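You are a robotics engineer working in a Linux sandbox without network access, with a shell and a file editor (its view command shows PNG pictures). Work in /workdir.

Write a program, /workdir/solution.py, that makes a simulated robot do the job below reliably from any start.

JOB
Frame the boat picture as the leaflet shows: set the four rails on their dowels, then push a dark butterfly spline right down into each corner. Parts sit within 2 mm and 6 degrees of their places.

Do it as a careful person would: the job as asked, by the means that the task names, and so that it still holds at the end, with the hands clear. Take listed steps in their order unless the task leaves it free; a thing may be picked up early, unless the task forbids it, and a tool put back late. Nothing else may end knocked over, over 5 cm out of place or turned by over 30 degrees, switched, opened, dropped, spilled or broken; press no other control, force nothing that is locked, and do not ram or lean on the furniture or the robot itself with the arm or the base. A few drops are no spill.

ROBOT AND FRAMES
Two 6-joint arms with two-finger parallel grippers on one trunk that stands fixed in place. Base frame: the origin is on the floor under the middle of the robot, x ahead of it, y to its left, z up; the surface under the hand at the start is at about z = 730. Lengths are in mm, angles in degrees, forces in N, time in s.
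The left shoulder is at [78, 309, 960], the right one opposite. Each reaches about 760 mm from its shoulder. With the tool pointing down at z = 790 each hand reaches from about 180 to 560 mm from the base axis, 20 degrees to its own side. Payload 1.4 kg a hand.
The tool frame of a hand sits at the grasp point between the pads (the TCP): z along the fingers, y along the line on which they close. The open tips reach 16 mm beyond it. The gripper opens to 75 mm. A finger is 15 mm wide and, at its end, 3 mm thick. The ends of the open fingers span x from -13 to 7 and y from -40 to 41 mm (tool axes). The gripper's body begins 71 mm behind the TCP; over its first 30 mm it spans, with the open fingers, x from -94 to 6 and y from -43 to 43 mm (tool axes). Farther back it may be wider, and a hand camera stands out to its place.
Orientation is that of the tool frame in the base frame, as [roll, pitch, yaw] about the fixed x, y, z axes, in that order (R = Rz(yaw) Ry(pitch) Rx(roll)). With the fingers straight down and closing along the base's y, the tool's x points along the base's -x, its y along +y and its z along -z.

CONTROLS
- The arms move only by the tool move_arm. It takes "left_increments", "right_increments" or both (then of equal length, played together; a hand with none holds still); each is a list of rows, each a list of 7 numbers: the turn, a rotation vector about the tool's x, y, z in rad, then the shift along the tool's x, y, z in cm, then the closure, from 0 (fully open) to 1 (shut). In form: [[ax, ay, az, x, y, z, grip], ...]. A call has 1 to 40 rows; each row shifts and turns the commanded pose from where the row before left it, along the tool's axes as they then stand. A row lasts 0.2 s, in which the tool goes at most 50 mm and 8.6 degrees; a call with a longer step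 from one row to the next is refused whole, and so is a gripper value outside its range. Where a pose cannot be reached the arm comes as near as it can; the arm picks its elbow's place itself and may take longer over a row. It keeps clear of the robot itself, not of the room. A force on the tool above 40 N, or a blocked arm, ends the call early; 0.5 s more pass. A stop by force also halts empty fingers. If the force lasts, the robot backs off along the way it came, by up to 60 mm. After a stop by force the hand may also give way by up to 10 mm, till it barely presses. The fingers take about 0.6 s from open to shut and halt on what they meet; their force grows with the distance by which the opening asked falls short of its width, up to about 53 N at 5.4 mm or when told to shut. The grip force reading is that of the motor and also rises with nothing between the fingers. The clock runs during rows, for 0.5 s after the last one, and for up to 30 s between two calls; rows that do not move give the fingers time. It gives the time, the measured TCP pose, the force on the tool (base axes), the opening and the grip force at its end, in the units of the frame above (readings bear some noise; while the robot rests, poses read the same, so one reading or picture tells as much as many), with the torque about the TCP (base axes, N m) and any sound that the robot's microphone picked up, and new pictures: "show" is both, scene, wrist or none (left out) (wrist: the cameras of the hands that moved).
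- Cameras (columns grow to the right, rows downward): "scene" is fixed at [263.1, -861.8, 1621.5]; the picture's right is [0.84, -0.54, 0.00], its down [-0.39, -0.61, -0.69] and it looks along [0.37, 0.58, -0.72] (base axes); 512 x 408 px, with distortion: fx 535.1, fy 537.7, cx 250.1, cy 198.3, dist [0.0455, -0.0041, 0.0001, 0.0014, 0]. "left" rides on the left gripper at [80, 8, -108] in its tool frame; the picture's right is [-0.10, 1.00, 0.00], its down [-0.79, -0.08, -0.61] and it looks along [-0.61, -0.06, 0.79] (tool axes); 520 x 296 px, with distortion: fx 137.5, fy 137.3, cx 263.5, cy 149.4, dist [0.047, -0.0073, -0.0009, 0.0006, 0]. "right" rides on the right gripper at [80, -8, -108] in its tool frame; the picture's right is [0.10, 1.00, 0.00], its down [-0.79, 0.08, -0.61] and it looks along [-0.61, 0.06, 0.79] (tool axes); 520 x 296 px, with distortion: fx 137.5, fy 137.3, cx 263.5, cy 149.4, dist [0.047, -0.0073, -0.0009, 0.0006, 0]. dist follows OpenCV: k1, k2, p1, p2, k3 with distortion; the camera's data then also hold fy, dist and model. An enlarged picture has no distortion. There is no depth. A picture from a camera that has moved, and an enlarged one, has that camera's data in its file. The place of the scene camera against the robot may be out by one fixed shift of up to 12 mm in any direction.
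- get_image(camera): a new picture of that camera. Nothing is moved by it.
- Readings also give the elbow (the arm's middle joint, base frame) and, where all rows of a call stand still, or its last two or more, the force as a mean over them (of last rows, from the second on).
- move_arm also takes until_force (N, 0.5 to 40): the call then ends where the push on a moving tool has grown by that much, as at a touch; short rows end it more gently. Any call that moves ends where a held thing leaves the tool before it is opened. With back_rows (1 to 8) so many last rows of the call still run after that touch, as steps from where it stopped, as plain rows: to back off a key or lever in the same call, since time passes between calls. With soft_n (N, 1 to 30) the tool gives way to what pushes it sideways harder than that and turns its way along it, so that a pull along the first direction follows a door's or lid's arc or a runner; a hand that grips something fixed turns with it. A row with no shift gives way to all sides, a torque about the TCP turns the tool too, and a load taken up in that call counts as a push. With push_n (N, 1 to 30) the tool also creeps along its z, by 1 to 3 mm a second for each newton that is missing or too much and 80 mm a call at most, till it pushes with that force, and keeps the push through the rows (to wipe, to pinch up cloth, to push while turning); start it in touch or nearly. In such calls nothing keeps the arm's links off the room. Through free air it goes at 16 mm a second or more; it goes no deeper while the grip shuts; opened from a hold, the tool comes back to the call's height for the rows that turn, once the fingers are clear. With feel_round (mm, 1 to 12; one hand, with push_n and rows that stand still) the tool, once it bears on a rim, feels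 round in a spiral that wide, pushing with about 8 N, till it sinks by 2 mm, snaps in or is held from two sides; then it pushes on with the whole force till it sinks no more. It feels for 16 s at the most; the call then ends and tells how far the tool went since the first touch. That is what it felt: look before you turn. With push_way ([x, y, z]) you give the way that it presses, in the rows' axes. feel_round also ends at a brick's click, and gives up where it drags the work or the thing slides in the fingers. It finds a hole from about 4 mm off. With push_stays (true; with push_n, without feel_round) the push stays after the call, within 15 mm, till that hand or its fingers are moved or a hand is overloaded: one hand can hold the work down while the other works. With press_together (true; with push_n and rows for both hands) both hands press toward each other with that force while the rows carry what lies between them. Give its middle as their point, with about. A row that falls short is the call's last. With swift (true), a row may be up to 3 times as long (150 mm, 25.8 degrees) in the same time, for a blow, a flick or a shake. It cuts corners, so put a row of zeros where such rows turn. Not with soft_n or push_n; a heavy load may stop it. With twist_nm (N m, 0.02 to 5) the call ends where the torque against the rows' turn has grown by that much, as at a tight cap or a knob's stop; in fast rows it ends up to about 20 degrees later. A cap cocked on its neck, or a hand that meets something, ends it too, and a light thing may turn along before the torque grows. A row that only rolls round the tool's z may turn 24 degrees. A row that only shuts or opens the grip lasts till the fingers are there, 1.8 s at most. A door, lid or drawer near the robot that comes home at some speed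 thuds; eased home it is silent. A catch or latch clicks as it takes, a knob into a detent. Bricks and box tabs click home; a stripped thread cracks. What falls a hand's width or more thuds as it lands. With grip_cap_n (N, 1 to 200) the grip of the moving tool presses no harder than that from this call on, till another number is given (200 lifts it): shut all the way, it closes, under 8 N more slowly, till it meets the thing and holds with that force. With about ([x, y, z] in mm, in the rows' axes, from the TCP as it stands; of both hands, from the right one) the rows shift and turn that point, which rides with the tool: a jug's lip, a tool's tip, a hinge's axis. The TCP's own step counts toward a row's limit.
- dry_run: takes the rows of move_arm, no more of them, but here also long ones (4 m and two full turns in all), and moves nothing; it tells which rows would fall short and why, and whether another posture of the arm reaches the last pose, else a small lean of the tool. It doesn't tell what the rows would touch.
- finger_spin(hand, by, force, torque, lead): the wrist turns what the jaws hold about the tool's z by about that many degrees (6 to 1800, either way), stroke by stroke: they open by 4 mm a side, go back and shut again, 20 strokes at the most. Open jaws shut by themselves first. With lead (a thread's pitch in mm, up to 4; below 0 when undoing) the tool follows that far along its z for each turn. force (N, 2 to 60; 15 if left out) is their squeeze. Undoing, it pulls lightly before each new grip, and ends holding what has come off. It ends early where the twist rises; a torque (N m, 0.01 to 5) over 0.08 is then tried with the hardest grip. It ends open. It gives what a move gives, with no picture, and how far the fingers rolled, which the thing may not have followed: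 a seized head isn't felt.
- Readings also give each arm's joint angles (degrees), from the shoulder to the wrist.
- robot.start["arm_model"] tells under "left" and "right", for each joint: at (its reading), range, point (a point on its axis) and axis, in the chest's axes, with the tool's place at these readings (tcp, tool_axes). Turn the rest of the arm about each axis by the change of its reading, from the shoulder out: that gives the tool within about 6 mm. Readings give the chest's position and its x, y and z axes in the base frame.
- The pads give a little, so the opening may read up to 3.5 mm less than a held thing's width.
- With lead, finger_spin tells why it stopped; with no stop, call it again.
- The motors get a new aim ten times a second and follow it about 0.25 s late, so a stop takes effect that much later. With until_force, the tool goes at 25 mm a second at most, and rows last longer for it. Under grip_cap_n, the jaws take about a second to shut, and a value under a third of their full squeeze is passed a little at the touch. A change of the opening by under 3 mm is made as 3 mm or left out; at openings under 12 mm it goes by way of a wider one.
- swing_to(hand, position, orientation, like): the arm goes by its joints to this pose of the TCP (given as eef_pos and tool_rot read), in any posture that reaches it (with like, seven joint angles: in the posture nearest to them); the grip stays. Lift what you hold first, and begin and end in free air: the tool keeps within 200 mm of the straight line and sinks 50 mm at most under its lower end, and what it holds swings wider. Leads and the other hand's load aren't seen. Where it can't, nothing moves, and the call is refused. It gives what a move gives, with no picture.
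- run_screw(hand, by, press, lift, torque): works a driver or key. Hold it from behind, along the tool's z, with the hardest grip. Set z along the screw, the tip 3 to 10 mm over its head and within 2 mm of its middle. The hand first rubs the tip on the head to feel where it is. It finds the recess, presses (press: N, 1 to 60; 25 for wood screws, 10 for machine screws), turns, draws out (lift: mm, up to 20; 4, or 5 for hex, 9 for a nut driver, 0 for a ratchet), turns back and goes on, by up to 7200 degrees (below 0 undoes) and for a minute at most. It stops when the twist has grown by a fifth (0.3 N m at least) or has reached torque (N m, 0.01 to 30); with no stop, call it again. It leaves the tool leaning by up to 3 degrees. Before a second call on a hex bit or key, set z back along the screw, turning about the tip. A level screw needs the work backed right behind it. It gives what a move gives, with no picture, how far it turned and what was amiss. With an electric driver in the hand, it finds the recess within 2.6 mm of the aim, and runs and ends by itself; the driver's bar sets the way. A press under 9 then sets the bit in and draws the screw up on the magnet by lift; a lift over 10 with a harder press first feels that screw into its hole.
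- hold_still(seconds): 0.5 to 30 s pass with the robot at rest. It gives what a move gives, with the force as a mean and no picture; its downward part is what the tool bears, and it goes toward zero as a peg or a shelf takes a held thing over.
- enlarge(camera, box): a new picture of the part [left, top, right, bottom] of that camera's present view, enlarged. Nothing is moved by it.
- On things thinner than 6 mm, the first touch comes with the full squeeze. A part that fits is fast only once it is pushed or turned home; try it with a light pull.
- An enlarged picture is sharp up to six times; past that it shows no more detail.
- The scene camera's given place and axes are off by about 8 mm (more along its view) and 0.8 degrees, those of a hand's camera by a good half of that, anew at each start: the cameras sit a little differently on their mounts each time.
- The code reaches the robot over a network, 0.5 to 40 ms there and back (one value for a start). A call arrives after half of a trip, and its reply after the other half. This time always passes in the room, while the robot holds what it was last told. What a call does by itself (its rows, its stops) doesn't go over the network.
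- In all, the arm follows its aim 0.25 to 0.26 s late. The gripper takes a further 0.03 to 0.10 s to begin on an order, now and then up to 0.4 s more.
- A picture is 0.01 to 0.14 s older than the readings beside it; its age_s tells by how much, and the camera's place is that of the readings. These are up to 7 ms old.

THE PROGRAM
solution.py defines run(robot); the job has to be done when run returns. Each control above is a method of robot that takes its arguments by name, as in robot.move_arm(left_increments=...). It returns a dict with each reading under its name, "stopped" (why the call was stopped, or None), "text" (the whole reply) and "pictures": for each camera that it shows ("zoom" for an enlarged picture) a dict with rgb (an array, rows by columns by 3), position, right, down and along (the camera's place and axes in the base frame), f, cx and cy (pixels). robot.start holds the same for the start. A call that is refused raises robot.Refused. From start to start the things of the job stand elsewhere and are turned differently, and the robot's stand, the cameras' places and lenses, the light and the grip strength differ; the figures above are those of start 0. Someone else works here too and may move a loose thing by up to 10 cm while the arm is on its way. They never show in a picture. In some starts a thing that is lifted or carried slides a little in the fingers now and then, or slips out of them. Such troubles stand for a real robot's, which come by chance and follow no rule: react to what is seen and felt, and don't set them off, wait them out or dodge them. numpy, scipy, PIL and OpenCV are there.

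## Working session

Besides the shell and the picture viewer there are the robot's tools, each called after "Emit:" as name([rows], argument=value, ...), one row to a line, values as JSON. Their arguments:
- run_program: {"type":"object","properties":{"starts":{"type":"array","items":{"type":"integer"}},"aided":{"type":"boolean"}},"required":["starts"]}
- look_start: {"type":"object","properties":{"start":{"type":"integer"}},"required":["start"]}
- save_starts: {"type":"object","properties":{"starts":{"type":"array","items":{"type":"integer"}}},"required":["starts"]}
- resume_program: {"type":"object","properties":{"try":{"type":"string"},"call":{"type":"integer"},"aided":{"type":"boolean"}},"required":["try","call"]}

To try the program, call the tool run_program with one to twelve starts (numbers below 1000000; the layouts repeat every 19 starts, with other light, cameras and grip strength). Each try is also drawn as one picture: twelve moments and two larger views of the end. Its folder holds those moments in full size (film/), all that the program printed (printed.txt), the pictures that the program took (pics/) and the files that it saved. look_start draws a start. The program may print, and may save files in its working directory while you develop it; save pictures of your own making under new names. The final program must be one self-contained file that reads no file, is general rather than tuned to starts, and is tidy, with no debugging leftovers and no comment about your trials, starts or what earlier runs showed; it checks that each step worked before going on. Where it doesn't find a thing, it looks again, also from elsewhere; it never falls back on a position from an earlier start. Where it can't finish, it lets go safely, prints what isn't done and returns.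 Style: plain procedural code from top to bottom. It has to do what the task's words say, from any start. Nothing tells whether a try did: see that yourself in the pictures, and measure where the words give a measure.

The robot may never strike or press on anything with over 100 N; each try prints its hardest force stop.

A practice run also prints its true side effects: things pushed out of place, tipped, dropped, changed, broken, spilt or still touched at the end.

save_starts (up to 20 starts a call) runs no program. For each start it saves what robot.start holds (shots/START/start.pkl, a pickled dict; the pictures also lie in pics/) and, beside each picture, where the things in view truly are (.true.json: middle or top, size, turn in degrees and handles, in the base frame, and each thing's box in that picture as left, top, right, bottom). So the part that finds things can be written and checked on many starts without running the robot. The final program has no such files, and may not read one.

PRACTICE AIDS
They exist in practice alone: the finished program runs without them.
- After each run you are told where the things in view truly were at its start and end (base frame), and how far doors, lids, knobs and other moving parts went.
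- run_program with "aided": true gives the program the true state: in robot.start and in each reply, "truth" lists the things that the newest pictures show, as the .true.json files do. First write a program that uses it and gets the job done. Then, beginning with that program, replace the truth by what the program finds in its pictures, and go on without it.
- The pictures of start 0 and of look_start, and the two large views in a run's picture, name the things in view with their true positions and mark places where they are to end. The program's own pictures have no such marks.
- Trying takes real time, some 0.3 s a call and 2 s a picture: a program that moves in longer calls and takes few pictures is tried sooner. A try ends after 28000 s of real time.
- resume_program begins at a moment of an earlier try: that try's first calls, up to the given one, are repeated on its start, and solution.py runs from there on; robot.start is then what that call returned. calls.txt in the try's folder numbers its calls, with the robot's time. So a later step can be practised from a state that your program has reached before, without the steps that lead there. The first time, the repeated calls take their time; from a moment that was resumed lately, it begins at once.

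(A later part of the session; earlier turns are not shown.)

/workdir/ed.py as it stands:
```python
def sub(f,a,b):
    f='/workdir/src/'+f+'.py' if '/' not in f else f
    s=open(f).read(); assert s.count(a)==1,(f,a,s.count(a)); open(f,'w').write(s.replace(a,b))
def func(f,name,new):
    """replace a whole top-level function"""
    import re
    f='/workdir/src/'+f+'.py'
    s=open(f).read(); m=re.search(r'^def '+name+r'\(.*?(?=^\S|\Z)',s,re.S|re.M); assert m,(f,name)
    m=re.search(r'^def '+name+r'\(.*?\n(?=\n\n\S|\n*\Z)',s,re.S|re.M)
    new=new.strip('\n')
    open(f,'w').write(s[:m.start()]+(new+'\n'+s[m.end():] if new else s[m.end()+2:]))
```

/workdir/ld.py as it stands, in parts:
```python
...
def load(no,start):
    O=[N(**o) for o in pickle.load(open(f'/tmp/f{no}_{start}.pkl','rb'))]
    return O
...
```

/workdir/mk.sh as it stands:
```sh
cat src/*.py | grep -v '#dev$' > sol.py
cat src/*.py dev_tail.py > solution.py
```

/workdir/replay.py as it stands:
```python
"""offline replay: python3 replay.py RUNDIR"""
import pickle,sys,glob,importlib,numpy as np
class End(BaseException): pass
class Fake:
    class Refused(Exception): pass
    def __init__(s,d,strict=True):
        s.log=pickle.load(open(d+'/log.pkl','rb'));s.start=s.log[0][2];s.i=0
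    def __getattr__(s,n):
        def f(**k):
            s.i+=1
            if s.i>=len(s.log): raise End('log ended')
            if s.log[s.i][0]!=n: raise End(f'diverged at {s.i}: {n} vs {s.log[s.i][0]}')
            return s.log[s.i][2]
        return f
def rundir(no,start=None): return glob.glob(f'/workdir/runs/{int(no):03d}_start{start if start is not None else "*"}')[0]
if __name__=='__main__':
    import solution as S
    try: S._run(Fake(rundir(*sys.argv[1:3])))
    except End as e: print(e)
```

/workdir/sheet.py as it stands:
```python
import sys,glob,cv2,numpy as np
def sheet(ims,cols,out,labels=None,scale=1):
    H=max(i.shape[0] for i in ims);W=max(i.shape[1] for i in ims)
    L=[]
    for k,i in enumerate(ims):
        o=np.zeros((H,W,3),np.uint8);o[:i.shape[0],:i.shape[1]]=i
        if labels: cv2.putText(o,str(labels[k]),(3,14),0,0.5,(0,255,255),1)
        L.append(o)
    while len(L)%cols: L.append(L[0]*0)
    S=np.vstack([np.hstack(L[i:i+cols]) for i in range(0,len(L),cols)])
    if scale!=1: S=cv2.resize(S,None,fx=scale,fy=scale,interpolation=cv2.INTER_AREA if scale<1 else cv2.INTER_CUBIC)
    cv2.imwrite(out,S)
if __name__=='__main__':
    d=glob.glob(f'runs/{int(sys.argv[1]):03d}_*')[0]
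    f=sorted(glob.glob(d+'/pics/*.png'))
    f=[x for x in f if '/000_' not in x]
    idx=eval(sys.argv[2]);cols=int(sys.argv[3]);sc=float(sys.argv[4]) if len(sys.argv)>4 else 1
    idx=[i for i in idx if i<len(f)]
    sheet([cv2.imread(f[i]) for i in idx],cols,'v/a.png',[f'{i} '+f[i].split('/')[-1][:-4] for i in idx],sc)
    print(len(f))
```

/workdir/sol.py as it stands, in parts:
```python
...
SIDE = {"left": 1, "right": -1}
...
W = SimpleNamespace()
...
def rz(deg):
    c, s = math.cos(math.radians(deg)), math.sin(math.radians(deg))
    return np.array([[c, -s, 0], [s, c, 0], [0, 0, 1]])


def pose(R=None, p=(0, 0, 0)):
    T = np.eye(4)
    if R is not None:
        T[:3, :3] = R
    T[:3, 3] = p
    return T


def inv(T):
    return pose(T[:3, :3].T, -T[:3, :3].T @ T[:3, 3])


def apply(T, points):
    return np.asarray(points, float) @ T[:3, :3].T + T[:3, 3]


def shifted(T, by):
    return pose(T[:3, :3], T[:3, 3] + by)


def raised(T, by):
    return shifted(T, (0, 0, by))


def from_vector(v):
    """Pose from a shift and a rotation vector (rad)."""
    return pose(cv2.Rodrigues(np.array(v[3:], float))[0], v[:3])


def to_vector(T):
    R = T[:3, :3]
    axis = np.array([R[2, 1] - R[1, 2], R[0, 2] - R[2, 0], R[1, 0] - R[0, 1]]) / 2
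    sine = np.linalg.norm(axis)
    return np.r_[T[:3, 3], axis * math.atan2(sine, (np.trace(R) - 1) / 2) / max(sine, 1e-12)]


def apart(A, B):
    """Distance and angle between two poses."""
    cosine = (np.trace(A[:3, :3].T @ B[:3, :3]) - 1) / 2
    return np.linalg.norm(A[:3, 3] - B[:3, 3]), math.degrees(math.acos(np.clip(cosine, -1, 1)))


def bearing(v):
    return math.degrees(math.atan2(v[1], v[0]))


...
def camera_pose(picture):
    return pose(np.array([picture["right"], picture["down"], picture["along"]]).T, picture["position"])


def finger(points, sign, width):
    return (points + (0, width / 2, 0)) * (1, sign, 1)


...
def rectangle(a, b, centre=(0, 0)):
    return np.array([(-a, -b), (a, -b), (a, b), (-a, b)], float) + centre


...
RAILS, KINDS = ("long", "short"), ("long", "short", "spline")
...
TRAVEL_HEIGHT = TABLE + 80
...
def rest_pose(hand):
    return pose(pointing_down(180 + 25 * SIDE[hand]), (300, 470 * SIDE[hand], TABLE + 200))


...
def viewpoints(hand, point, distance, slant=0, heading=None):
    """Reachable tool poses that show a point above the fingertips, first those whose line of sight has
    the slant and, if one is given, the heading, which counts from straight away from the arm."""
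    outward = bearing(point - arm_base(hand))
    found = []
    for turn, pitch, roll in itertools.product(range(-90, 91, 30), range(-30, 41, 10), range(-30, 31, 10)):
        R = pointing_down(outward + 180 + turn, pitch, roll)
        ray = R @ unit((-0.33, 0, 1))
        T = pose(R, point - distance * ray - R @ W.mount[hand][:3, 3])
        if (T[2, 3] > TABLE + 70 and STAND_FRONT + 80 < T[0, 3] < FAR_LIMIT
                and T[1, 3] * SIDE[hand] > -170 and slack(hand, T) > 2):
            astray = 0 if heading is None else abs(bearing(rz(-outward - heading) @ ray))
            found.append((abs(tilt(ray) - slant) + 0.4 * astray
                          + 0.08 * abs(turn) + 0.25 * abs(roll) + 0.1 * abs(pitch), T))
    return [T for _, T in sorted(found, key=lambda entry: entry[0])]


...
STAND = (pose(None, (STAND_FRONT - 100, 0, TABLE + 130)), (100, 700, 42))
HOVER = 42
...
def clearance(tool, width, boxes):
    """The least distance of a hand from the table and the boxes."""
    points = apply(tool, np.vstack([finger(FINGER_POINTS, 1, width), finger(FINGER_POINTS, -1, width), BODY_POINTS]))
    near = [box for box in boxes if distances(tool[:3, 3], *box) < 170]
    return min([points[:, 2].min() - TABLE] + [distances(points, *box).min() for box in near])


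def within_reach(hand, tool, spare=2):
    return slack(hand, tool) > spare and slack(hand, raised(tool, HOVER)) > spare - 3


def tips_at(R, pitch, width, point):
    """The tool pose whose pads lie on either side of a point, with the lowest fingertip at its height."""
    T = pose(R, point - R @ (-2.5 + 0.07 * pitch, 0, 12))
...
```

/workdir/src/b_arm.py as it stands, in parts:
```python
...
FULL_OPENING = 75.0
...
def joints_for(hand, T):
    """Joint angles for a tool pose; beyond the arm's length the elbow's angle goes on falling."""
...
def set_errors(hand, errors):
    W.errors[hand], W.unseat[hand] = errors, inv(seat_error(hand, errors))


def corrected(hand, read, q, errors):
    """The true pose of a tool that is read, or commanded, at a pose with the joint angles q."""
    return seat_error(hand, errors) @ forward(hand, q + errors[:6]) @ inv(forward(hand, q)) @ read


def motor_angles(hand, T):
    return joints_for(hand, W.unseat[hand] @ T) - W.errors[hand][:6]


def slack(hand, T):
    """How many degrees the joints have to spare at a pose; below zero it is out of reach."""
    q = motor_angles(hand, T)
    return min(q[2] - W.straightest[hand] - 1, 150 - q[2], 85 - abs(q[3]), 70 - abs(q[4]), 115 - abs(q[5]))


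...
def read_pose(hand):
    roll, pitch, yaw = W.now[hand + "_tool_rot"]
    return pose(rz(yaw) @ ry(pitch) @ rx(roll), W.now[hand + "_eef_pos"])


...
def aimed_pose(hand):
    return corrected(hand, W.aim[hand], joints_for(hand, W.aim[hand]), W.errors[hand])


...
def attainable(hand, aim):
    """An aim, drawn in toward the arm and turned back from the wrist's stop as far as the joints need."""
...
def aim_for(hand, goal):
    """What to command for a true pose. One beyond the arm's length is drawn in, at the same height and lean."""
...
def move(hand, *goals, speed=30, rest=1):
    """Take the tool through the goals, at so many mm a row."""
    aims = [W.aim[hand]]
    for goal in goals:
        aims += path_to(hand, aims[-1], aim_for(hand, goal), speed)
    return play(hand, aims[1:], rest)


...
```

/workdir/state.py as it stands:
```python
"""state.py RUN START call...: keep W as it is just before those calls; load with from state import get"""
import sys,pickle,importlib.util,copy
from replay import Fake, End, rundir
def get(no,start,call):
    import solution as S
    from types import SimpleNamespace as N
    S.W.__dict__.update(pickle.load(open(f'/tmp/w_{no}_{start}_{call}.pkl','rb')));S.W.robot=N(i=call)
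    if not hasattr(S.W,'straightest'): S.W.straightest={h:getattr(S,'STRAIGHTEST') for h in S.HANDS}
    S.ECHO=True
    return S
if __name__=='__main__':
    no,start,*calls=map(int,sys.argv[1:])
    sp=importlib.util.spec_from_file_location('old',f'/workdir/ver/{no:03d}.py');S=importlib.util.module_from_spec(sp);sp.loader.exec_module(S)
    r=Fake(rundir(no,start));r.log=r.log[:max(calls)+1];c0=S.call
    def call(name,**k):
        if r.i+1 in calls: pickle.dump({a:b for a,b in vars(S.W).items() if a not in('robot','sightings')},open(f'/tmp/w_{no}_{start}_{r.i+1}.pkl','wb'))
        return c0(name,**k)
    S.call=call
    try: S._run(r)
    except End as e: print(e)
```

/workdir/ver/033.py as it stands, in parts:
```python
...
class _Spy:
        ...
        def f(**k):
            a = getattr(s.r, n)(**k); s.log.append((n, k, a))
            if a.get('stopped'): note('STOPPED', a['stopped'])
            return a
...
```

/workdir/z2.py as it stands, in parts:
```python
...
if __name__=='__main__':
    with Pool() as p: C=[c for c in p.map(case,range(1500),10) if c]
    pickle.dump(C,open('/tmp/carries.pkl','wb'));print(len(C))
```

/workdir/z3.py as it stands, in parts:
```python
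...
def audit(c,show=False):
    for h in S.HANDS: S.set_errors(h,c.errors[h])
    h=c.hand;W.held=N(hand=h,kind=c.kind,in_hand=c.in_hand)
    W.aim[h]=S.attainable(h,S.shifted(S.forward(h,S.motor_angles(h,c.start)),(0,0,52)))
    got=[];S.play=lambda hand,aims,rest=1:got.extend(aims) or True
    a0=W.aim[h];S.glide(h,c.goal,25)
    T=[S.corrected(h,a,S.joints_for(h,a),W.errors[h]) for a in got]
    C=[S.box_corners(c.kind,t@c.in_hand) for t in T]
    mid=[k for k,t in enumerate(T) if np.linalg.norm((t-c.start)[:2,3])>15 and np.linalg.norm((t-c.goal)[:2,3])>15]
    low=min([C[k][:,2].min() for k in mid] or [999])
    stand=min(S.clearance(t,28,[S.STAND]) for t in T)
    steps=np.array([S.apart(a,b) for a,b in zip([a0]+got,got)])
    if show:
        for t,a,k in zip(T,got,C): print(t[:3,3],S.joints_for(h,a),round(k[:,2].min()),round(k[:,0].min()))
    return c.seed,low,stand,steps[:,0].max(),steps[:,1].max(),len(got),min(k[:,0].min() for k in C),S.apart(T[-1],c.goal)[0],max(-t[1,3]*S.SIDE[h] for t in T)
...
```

```bash
cd /workdir && cat > z4.py <<'E'
import pickle,numpy as np,sys,glob
from multiprocessing import Pool
from state import get
S=get(33,318,372);W=S.W;S.ECHO=False
def audit(f):
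    L=pickle.load(open(f,'rb'));now=L[0][2];out=[]
    for i,(n,k,a) in enumerate(L):
        if n=='move_arm':
            h=[x for x in S.HANDS if x+'_increments' in k][0];rows=k[h+'_increments']
            if len(rows)>5:
                W.now=now;A=S.read_pose(h);P=[A]
                for r in rows: A=A@S.from_vector(np.r_[np.array(r[3:6])*10,r[:3]]);P.append(A)
                st=[S.clearance(t,a[h+'_gripper_width'],[S.STAND]) if t[0,3]<330 else 99 for t in P]
                z=[t[2,3] for t in P]
                dip=min(z[0],z[-1])-min(z)
                if min(st)<0 or dip>8: out.append((f.split('/')[1],i,h,len(rows),'stand',round(min(st)),round(st[0]),round(st[-1]),'dip',round(dip),round(min(z)),round(a[h+'_gripper_width']),a[h+'_contact_force'],a['stopped']))
        if 't' in a: now=a
    return out
if __name__=='__main__':
    F=sorted(f for f in glob.glob('runs/*/log.pkl') if int(f[5:8])>=int(sys.argv[1]))
    print(len(F))
    with Pool(2) as p:
        for o in p.imap(audit,F):
            for x in o: print(*x)
E
time OMP_NUM_THREADS=1 python z4.py 17 | cut -c1-170 | head -70
```

```text
60
018_start14 303 right 39 stand 99 99 99 dip 19 766 27 [-0.3, 1.0, 1.4] None
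018_start15 197 left 37 stand 99 99 99 dip 47 746 27 [-0.6, -0.6, 2.2] None
018_start57 272 right 39 stand 99 99 99 dip 23 769 27 [-0.6, 0.8, 1.6] None
018_start57 514 left 6 stand -4 -4 -4 dip 0 785 21 [-1.6, 0.8, 1.8] None
018_start57 518 left 7 stand -5 -5 10 dip 0 777 29 [-0.4, 0.7, -1.9] None
019_start68 4 left 19 stand -5 99 -3 dip 0 799 75 [4.6, 0.9, -1.9] None
019_start68 8 left 8 stand -13 -4 26 dip 0 821 75 [1.5, 1.6, -0.3] None
020_start68 109 right 12 stand -17 99 -17 dip 0 801 35 [1.8, 2.1, -0.2] None
020_start68 111 right 9 stand -21 -21 99 dip 0 840 35 [-4.3, -0.5, 0.7] None
020_start68 124 left 14 stand -24 115 -24 dip 0 843 0 [2.2, -1.6, 0.6] None
020_start68 126 left 9 stand -23 -23 99 dip 0 843 0 [-4.8, 1.2, 0.0] None
020_start68 146 left 9 stand -22 99 -22 dip 0 847 0 [2.6, -5.3, -1.0] None
020_start68 148 left 9 stand -24 -24 99 dip 0 840 0 [-5.0, 3.9, -0.3] None
020_start68 173 right 9 stand -7 99 -7 dip 0 841 35 [3.4, -3.4, -1.1] None
020_start68 175 right 14 stand -12 -6 109 dip 0 841 35 [-4.8, 2.4, -1.2] None
020_start68 196 left 9 stand -7 99 -7 dip 0 840 0 [1.4, 1.4, -0.6] None
020_start68 198 left 14 stand -10 -7 117 dip 0 841 0 [-3.7, -2.3, -1.0] None
020_start68 199 right 16 stand -27 112 -27 dip 0 844 35 [-0.5, -1.6, 1.0] None
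020_start68 201 right 9 stand -25 -25 99 dip 0 842 35 [-4.8, -3.1, 0.3] None
020_start68 552 right 6 stand -2 -2 -2 dip 0 783 21 [0.0, -1.1, 2.3] None
020_start68 556 right 7 stand -2 -2 9 dip 0 777 29 [0.9, 1.1, -3.1] None
021_start68 11 left 21 stand -16 99 -10 dip 0 841 0 [-1.1, -4.0, -0.1] None
021_start68 13 left 20 stand -13 -12 99 dip 0 842 0 [-5.8, -0.9, -1.6] None
021_start68 17 left 14 stand -8 112 -8 dip 0 859 0 [-1.3, -0.5, 3.2] None
021_start68 19 left 20 stand -6 -6 99 dip 0 860 0 [-4.7, 2.0, 0.2] None
022_start33 314 right 39 stand 99 99 99 dip 19 768 27 [-2.9, 1.1, 1.1] None
023_start22 303 right 7 stand -1 -1 34 dip 0 744 40 [0.6, -0.5, -3.5] None
023_start22 686 right 7 stand 0 0 6 dip 0 778 29 [1.2, 0.4, -2.7] None
023_start59 704 right 6 stand -5 -5 -5 dip 0 784 21 [-0.7, -0.9, 2.2] None
023_start59 709 right 7 stand -5 -5 7 dip 0 776 29 [0.3, 0.5, -3.3] None
023_start83 110 left 7 stand -13 -13 29 dip 0 770 5 [-1.2, 3.7, 10.0] None
024_start102 109 left 6 stand -10 -10 24 dip 0 769 5 [-3.5, 4.4, 6.5] None
024_start104 590 left 6 stand -1 -1 -1 dip 0 785 21 [-1.2, 1.1, 2.7] None
024_start104 594 left 7 stand -1 -1 9 dip 0 776 29 [0.9, -0.7, -3.3] None
024_start105 538 left 8 stand -9 38 -9 dip 0 822 0 [3.4, -2.0, -0.2] None
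024_start105 541 left 13 stand -9 -9 18 dip 0 835 0 [-1.9, 4.2, 0.3] None
024_start105 772 left 8 stand -8 42 -8 dip 0 826 0 [2.6, -3.5, -0.7] None
024_start105 775 left 7 stand -11 -11 99 dip 0 830 0 [-4.0, 2.4, 0.3] None
024_start109 304 right 39 stand 99 99 99 dip 19 771 27 [0.1, -1.3, 1.8] None
025_start12 413 right 8 stand -2 99 -2 dip 0 838 0 [3.1, -0.1, -1.1] None
025_start12 415 right 8 stand -1 -1 121 dip 0 846 0 [-4.8, 3.7, -0.6] None
025_start12 416 left 14 stand -24 112 -24 dip 0 837 0 [3.5, -1.0, -0.5] None
025_start12 418 left 9 stand -24 -24 99 dip 0 834 0 [-4.3, 1.4, 0.4] None
025_start12 819 right 9 stand -3 99 -3 dip 0 836 35 [2.2, -3.0, -0.6] None
025_start12 821 right 14 stand -4 -4 114 dip 0 838 35 [-5.0, 3.3, -0.8] None
025_start12 822 left 16 stand -19 109 -19 dip 0 841 20 [-0.2, 0.5, 2.1] None
025_start12 824 left 9 stand -22 -22 99 dip 0 839 20 [-4.9, 3.6, -1.1] None
025_start12 884 left 9 stand -10 99 -10 dip 0 840 0 [2.7, 2.1, 0.0] None
025_start12 886 left 14 stand -11 -11 113 dip 0 838 0 [-1.5, -0.1, -1.5] None
025_start12 887 right 16 stand -23 112 -23 dip 0 844 35 [0.5, 0.5, 1.6] None
025_start12 889 right 9 stand -26 -26 99 dip 0 839 35 [-5.3, -2.9, -0.1] None
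025_start15 481 right 8 stand 0 99 0 dip 0 834 0 [3.2, 0.7, -1.5] None
025_start15 483 right 8 stand -5 -5 122 dip 0 843 0 [-3.7, 3.6, -2.7] None
025_start15 528 right 9 stand -6 99 -6 dip 0 835 0 [3.1, -2.5, -1.6] None
025_start15 530 right 14 stand -9 -4 122 dip 0 836 0 [-5.4, 1.4, -1.0] None
025_start15 531 left 16 stand -20 114 -20 dip 0 843 35 [-0.3, -0.6, 2.7] None
025_start15 533 left 9 stand -24 -24 99 dip 0 846 35 [-3.7, 3.0, 0.5] None
025_start4 891 right 15 stand -17 99 -17 dip 0 846 0 [3.4, 2.2, -0.3] None
025_start4 893 right 9 stand -19 -19 99 dip 0 846 0 [-5.1, -2.3, -0.2] None
029_start155 318 right 7 stand -1 -1 41 dip 0 744 40 [1.0, -0.5, -3.1] None
029_start155 810 right 7 stand -1 -1 -1 dip 0 785 21 [0.4, -0.2, 2.3] None
029_start155 813 right 7 stand -2 -2 8 dip 0 778 29 [0.7, 0.3, -3.1] None
029_start174 315 right 7 stand -1 -1 41 dip 0 744 40 [0.5, -0.6, -3.3] None
029_start174 860 right 6 stand -5 -5 -5 dip 0 783 21 [-1.7, -2.7, 2.3] None
029_start174 863 right 7 stand -5 -5 7 dip 0 777 29 [0.3, 0.3, -2.9] None
029_start193 372 right 7 stand -1 -1 41 dip 0 745 40 [1.3, -1.0, -2.3] None
029_start212 295 right 7 stand -1 -1 35 dip 0 744 40 [1.0, 0.9, -3.6] None
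029_start212 627 right 6 stand -4 -4 -4 dip 0 785 21 [-0.4, -0.3, 1.6] None
029_start212 631 right 7 stand -5 -5 5 dip 0 776 29 [0.6, -0.5, -1.8] None
real	0m12.769s
user	0m6.203s
sys	0m2.930s
```

```bash
cd /workdir && cat > z5.py <<'E'
import pickle,numpy as np,cv2,glob
from state import get
from sheet import sheet
S=get(33,318,372);W=S.W;S.ECHO=False
ims=[];lab=[]
for f in ['runs/033_start318','runs/025_start12','runs/020_start68']:
  L=pickle.load(open(f+'/log.pkl','rb'));C=[]
  for i,(n,k,a) in enumerate(L):
    if n=='enlarge':
        p=a['pictures']['zoom'];T=S.camera_pose(p)
        P=S.apply(S.inv(T),[(175,y,z) for y in range(-500,501,20) for z in (818,902)])
        uv=P[:,:2]/P[:,2:]*p['f']+(p['cx'],p['cy'])
        ok=(P[:,2]>30)&(uv>0).all(1)&(uv<(520,296)).all(1)
        C.append((ok.sum(),i,uv[ok],p,np.arange(len(ok))[ok]))
  for n,i,uv,p,idx in sorted(C,key=lambda c:-c[0])[:3]:
    im=np.ascontiguousarray((255*(p['rgb'][...,::-1]/255)**0.6).astype(np.uint8))
    for (u,v),j in zip(uv,idx): cv2.circle(im,(int(u),int(v)),2,(0,0,255) if j%2 else (0,255,0),-1)
    ims.append(im);lab.append(f"{i} {np.round(p['position'])}")
sheet(ims,3,'v/a.png',lab,1)
E
python z5.py
```

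```text
(no output)
```

View /workdir/v/a.png

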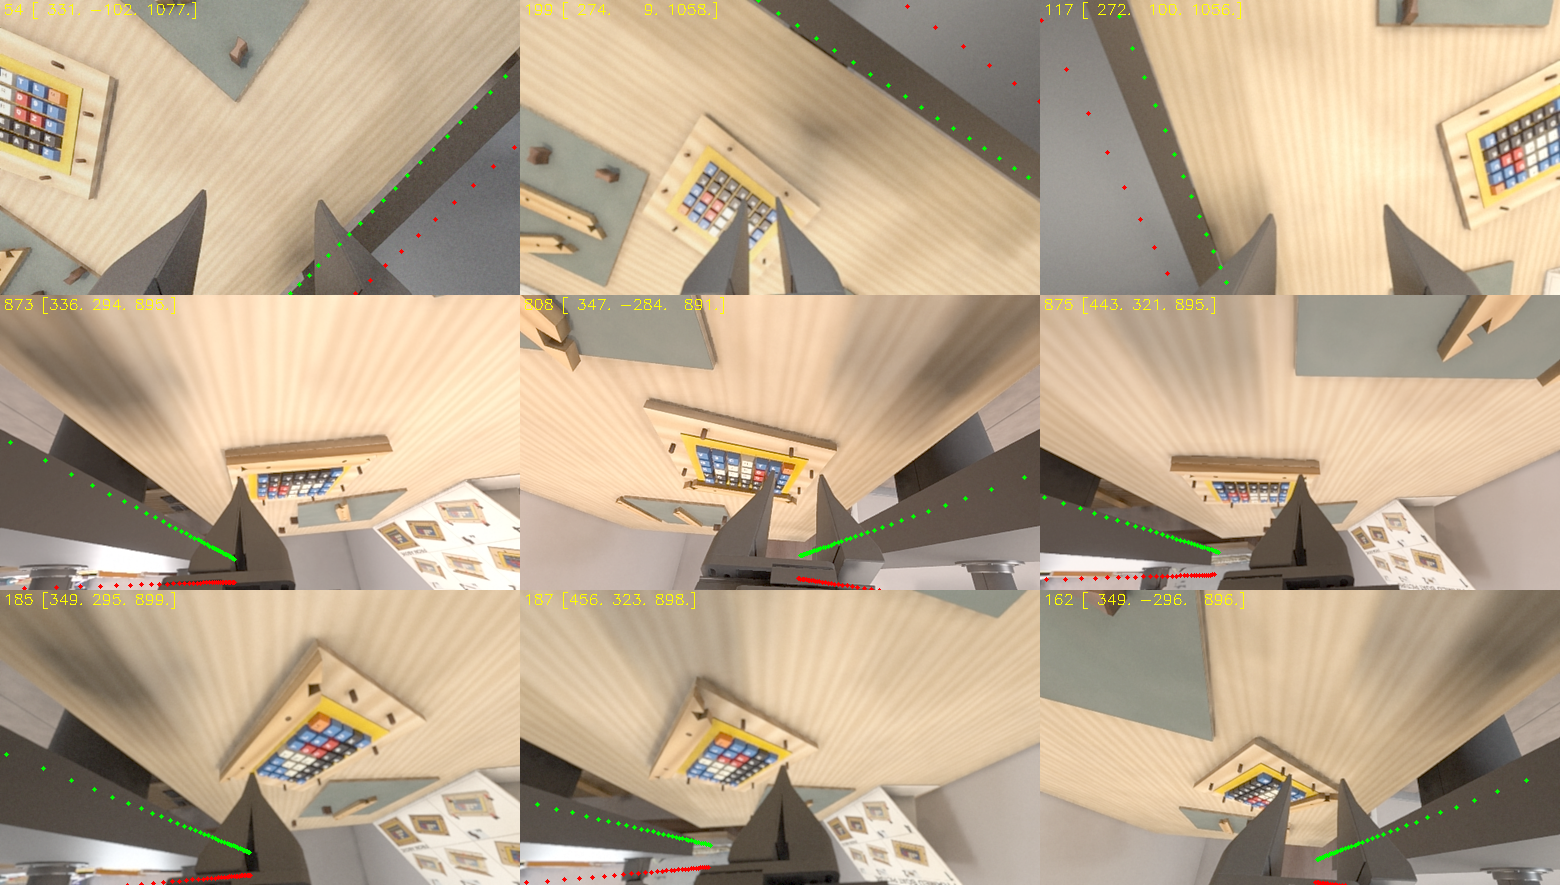

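```bash
cd /workdir && cat > z6.py <<'E'
import pickle,numpy as np,cv2,glob
from state import get
S=get(33,318,372);W=S.W;S.ECHO=False
X,Z=np.meshgrid(np.arange(100,230,1.),np.arange(930,760,-1.));out=[]
for f in ['runs/033_start318','runs/025_start12','runs/020_start68','runs/025_start15']:
  L=pickle.load(open(f+'/log.pkl','rb'));tot=0*X;cnt=0*X
  # true camera poses need the calibration: use raw poses, errors of a few degrees blur the result
  for i,(n,k,a) in enumerate(L):
    if n=='enlarge':
        p=a['pictures']['zoom'];T=S.camera_pose(p)
        if p['f']>400: continue
        g=np.log(p['rgb'].astype(np.float32).mean(2)+10);dark=(g<np.log(75)).astype(np.float32)
        acc=0*X;c=0*X
        for y in range(-200,201,50):
            P=S.apply(S.inv(T),np.stack([X,0*X+y,Z],-1).reshape(-1,3));uv=(P[:,:2]/P[:,2:]*p['f']+(p['cx'],p['cy'])).astype(np.float32)
            ok=((P[:,2]>30)&(uv>0).all(1)&(uv<(519,295)).all(1)).reshape(X.shape)
            wood=((p['rgb'][...,0].astype(int)-p['rgb'][...,2])>45).astype(np.float32)
            acc+=ok*cv2.remap(wood,uv.reshape(*X.shape,2),None,cv2.INTER_LINEAR);c+=ok
        tot=np.maximum(tot,np.where(c>=2,acc/np.maximum(c,1),0))
  im=cv2.cvtColor((tot*255).astype(np.uint8),cv2.COLOR_GRAY2BGR);im=cv2.resize(im,None,fx=3,fy=3)
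  cv2.rectangle(im,(0,3*(930-902)),(3*75,3*(930-818)),(0,0,255),1);out.append(im)
cv2.imwrite('v/a.png',np.hstack(out))
E
python z6.py; grep -rn -i "stand" src/*.py | grep "#" | cut -c1-200; python - <<'E'
import pickle
s=pickle.load(open('/workdir/runs/033_start318/log.pkl','rb'))[0][2]
print(s['arm_model']['left'])
E
```

```text
src/e_look.py:4:STAND_FRONT = 175        # the hands stay ahead of the robot's own stand
src/e_look.py:5:FAR_LIMIT = 610          # and, when only looking, short of what stands at the back of the table
src/h_do.py:231:    if kind == "spline":      # its distance shows less well than that it stands in line with its pocket
{'at': [-36.6, 4.39, 0.0, 99.0, 76.36, 90.56, -35.99], 'range': [[-148.0, 173.0], [-88.0, 118.0], [0.0, 0.0], [2.0, 175.0], [-88.0, 88.0], [2.0, 178.0], [-118.0, 118.0]], 'point': [[60.0, 300.0, -40.9], [76.1, 311.9, 0.0], [76.1, 311.9, 0.0], [92.3, 324.0, 263.2], [294.8, 474.4, 264.9], [326.7, 498.1, 191.1], [295.0, 474.9, 155.6]], 'axis': [[0.0, 0.0, -1.0], [-0.5963, 0.8028, 0.0], [0.0, 0.0, 0.0], [-0.5963, 0.8028, 0.0], [-0.5963, 0.8028, 0.0], [0.8028, 0.5963, 0.0045], [0.0022, -0.0105, 0.9999]], 'slides': [False, False, False, False, False, False, False], 'tcp': [250.7, 475.8, 24.7], 'tool_axes': [[-0.9999, -0.0107, 0.0021], [-0.0107, 0.9999, 0.0105], [-0.0022, 0.0105, -0.9999]]}/workdir/z6.py:15: RuntimeWarning: divide by zero encountered in divide
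  P=S.apply(S.inv(T),np.stack([X,0*X+y,Z],-1).reshape(-1,3));uv=(P[:,:2]/P[:,2:]*p['f']+(p['cx'],p['cy'])).astype(np.float32)
```

View /workdir/v/a.png

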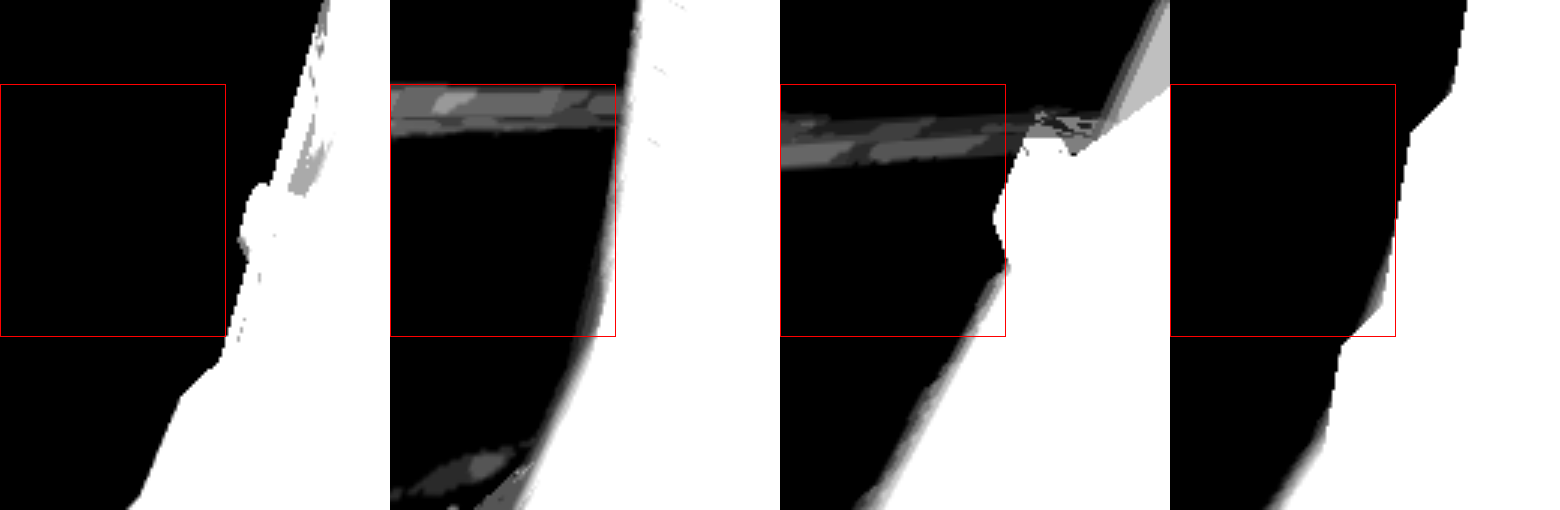

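```bash
cd /workdir && cat > e21.py <<'E'
from ed import *
func('e_look','glide','''
def level_way(hand, first, last):
    """Poses between two others, clear of the stand, through which a rail swings round without dipping an end."""
    swing = (motor_angles(hand, last) - motor_angles(hand, first)) @ (1, 0, 0, 0, 0, -1)
    swing += (bearing(last[:, 1]) - bearing(first[:, 1]) - swing + 180) % 360 - 180
    lean = to_vector(pose(first[:3, :3].T @ rz(-swing) @ last[:3, :3]))
    count = int(max(abs(swing), apart(first, last)[1]) / 25) + 1
    way = [pose(rz(s * swing) @ (first @ from_vector(s * lean))[:3, :3], ((1 - s) * first + s * last)[:3, 3])
           for s in np.arange(1, count) / count]
    return [shifted(T, (max(-clearance(T, W.held.width, [STAND]), 0), 0, 0)) for T in way]


def glide(hand, goal, speed):
    """Go to a pose by way of a height that clears everything on the table."""
    start, goals = aimed_pose(hand), []
    if np.linalg.norm((goal - start)[:2, 3]) > 12 or apart(start, goal)[1] > 8:
        first, last = (raised(T, max(TRAVEL_HEIGHT - T[2, 3], 0)) for T in (start, goal))
        goals = [first, *(level_way(hand, first, last) if W.held and W.held.kind in RAILS else []), last]
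    return move(hand, *goals, goal, speed=speed, rest=2)
''')
sub('e_look','''                and T[1, 3] * SIDE[hand] > -170 and slack(hand, T) > 2):''','''                and T[1, 3] * SIDE[hand] > -170 and slack(hand, T) > 2 and clearance(T, FULL_OPENING, [STAND]) > 0):''')
func('g_plan','within_reach','''
def within_reach(hand, tool, spare=2):
    """Whether the hand can take a pose and hover over it, with so many degrees to spare in its joints."""
    above = raised(tool, HOVER)
    return slack(hand, tool) > spare and slack(hand, above) > spare - 3 and clearance(above, 30, [STAND]) > -8
''')
E
python e21.py && sh mk.sh && sed -i 's/kind=c.kind,in_hand=c.in_hand)/kind=c.kind,in_hand=c.in_hand,width=28)/' z3.py && export OMP_NUM_THREADS=1 && python z3.py && sed -i 's/range(1500)/range(int(sys.argv[1]),int(sys.argv[2]))/' z2.py && cp /tmp/carries.pkl /tmp/carries0.pkl && time python z2.py 0 1500 && python z3.py
```

```text
long slot 443 low<770 0 <750 0 min 781.0 stand<0 0 0.0 jump 0 rows 46.0 minx 156.0 end off 0.0 across 124.0
long aside 199 low<770 0 <750 0 min 774.0 stand<0 0 9.0 jump 0 rows 42.0 minx 179.0 end off 0.0 across -151.0
short slot 230 low<770 0 <750 0 min 781.0 stand<0 1 -2.0 jump 0 rows 42.0 minx 182.0 end off 0.0 across 126.0
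short aside 105 low<770 0 <750 0 min 776.0 stand<0 0 1.0 jump 0 rows 42.0 minx 192.0 end off 0.0 across -151.0
spline slot 301 low<770 0 <750 0 min 782.0 stand<0 1 -16.0 jump 0 rows 36.0 minx 245.0 end off 0.0 across 133.0
spline aside 69 low<770 0 <750 0 min 778.0 stand<0 0 10.0 jump 0 rows 26.0 minx 264.0 end off 0.0 across -155.0
lowest [[1008.   774.5]
 [1122.   775.7]
 [ 196.   775.8]
 [ 131.   776.1]
 [ 353.   777. ]
 [ 812.   777.9]
 [ 731.   778.3]
 [1349.   778.4]]
stand [[ 910.   -15.8]
 [ 888.    -2.2]
 [1005.     0. ]
 [1300.     0.7]
 [ 881.     1.3]]
rows [[ 874.   42.]
 [1015.   42.]
 [  17.   46.]
 [1369.   46.]
 [1401.   46.]]
1347
long slot 443 low<770 0 <750 0 min 781.0 stand<0 0 0.0 jump 0 rows 46.0 minx 156.0 end off 0.0 across 124.0
long aside 199 low<770 0 <750 0 min 774.0 stand<0 0 9.0 jump 0 rows 42.0 minx 179.0 end off 0.0 across -154.0
short slot 230 low<770 0 <750 0 min 775.0 stand<0 1 -2.0 jump 0 rows 42.0 minx 182.0 end off 0.0 across 126.0
short aside 105 low<770 0 <750 0 min 776.0 stand<0 0 1.0 jump 0 rows 42.0 minx 192.0 end off 0.0 across -151.0
spline slot 301 low<770 0 <750 0 min 782.0 stand<0 0 1.0 jump 0 rows 36.0 minx 245.0 end off 0.0 across 133.0
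spline aside 69 low<770 0 <750 0 min 778.0 stand<0 0 13.0 jump 0 rows 26.0 minx 264.0 end off 0.0 across -155.0
lowest [[1008.   774.5]
 [ 501.   775.2]
 [1122.   775.7]
 [ 196.   775.8]
 [ 131.   776.1]
 [ 353.   777. ]
 [ 812.   777.9]
 [ 733.   777.9]]
stand [[ 888.    -2.2]
 [1005.     0. ]
 [1300.     0.7]
 [ 956.     1.3]
 [ 881.     1.3]]
rows [[ 881.   42.]
 [ 154.   42.]
 [  17.   46.]
 [1401.   46.]
 [1369.   46.]]
real	3m19.329s
user	6m33.167s
sys	0m0.128s
```

```bash
cd /workdir && cat > z7.py <<'E'
"""Monte-Carlo audit of empty moves"""
import pickle,numpy as np,sys
from types import SimpleNamespace as N
from multiprocessing import Pool
from state import get
S=get(33,318,372);W=S.W;S.ECHO=False
C=pickle.load(open('/tmp/carries.pkl','rb'))
def audit(seed,show=False):
    r=np.random.default_rng(seed);c=C[seed%len(C)];h=c.hand;s=S.SIDE[h]
    for k in S.HANDS: S.set_errors(k,c.errors[k])
    W.held=None
    def some():
        u=r.random()
        if u<.1: return S.rest_pose(h)
        if u<.25: return S.raised(c.start,42)
        if u<.4: return c.goal
        while True:
            d,ch,*ang=(S.WAYS_TO_LOOK+[(190,0),(230,0),(230,3),(200,1,32),(190,5)])[r.integers(13)]
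            o=S.viewpoints(h,np.array([r.uniform(270,680),s*r.uniform(-80,480),745]),d,*ang)
            if o: return o[11*ch%min(len(o),50)]
    a,b=some(),some()
    W.aim[h]=a0=S.attainable(h,S.aim_for(h,a))
    got=[];S.play=lambda hand,aims,rest=1:got.extend(aims) or True
    S.glide(h,b,35)
    T=[S.corrected(h,x,S.joints_for(h,x),W.errors[h]) for x in got]
    P=np.vstack([S.finger(S.FINGER_POINTS,1,75),S.finger(S.FINGER_POINTS,-1,75),S.BODY_POINTS])
    Q=[S.apply(t,P) for t in T]
    mid=[k for k,t in enumerate(T) if np.linalg.norm((t-a)[:2,3])>15 and np.linalg.norm((t-b)[:2,3])>15]
    steps=np.array([S.apart(x,y) for x,y in zip([a0]+got,got)])
    if show:
        for t,x,k in zip(T,got,Q): print(t[:3,3],S.joints_for(h,x),round(k[:,2].min()),round(S.clearance(t,75,[S.STAND])))
    return seed,min([Q[k][:,2].min() for k in mid] or [999]),min(S.clearance(t,75,[S.STAND]) for t in T),steps[:,0].max(),steps[:,1].max(),len(got),max(k[:,0].max() for k in Q),max(Q[0][:,0].max(),Q[-1][:,0].max()),min(S.slack(h,t) for t in T)
if __name__=='__main__':
    if len(sys.argv)>1: print(audit(int(sys.argv[1]),True));sys.exit()
    with Pool() as p: R=np.array(p.map(audit,range(3000),20))
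    for name,col,sg in (('low',1,1),('stand',2,1),('step',3,-1),('turn',4,-1),('rows',5,-1),('maxx',6,-1),('slack',8,1)):
        print(name,R[(sg*R[:,col]).argsort()[:7]][:,[0,col]].round(1).tolist())
    print('stand<0',(R[:,2]<0).sum(),'<-8',(R[:,2]<-8).sum(),'bulge',np.sort(R[:,6]-R[:,7])[-8:])
E
time OMP_NUM_THREADS=1 python z7.py
```

```text
low [[1870.0, 772.6], [2778.0, 773.0], [1380.0, 773.2], [1182.0, 773.8], [552.0, 774.0], [2043.0, 774.0], [1284.0, 774.2]]
stand [[19.0, -4.7], [1706.0, -2.5], [2724.0, 0.2], [1471.0, 0.4], [2309.0, 0.5], [2536.0, 0.7], [2991.0, 0.8]]
step [[1593.0, 45.0], [1363.0, 44.9], [1571.0, 44.7], [244.0, 44.7], [1813.0, 44.6], [466.0, 44.6], [2540.0, 44.6]]
turn [[1493.0, 8.0], [418.0, 8.0], [825.0, 8.0], [2280.0, 8.0], [1809.0, 8.0], [1490.0, 8.0], [2050.0, 8.0]]
rows [[1445.0, 35.0], [1376.0, 34.0], [2600.0, 33.0], [945.0, 33.0], [1682.0, 32.0], [1470.0, 32.0], [605.0, 32.0]]
maxx [[2247.0, 733.0], [1043.0, 725.6], [2676.0, 725.6], [2064.0, 725.2], [1733.0, 725.0], [386.0, 725.0], [1223.0, 724.6]]
slack [[378.0, -1.4], [1353.0, -1.0], [2811.0, -1.0], [1464.0, -1.0], [2268.0, -1.0], [309.0, -1.0], [507.0, -1.0]]
stand<0 2 <-8 0 bulge [110.9 114.5 117.4 120.9 121.5 121.9 124.4 125.3]
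real	0m39.490s
user	1m17.580s
sys	0m0.079s
```

```bash
cd /workdir && sh mk.sh && cp solution.py ver/034.py && cp -r src ver/src034
```

```text
(no output)
```

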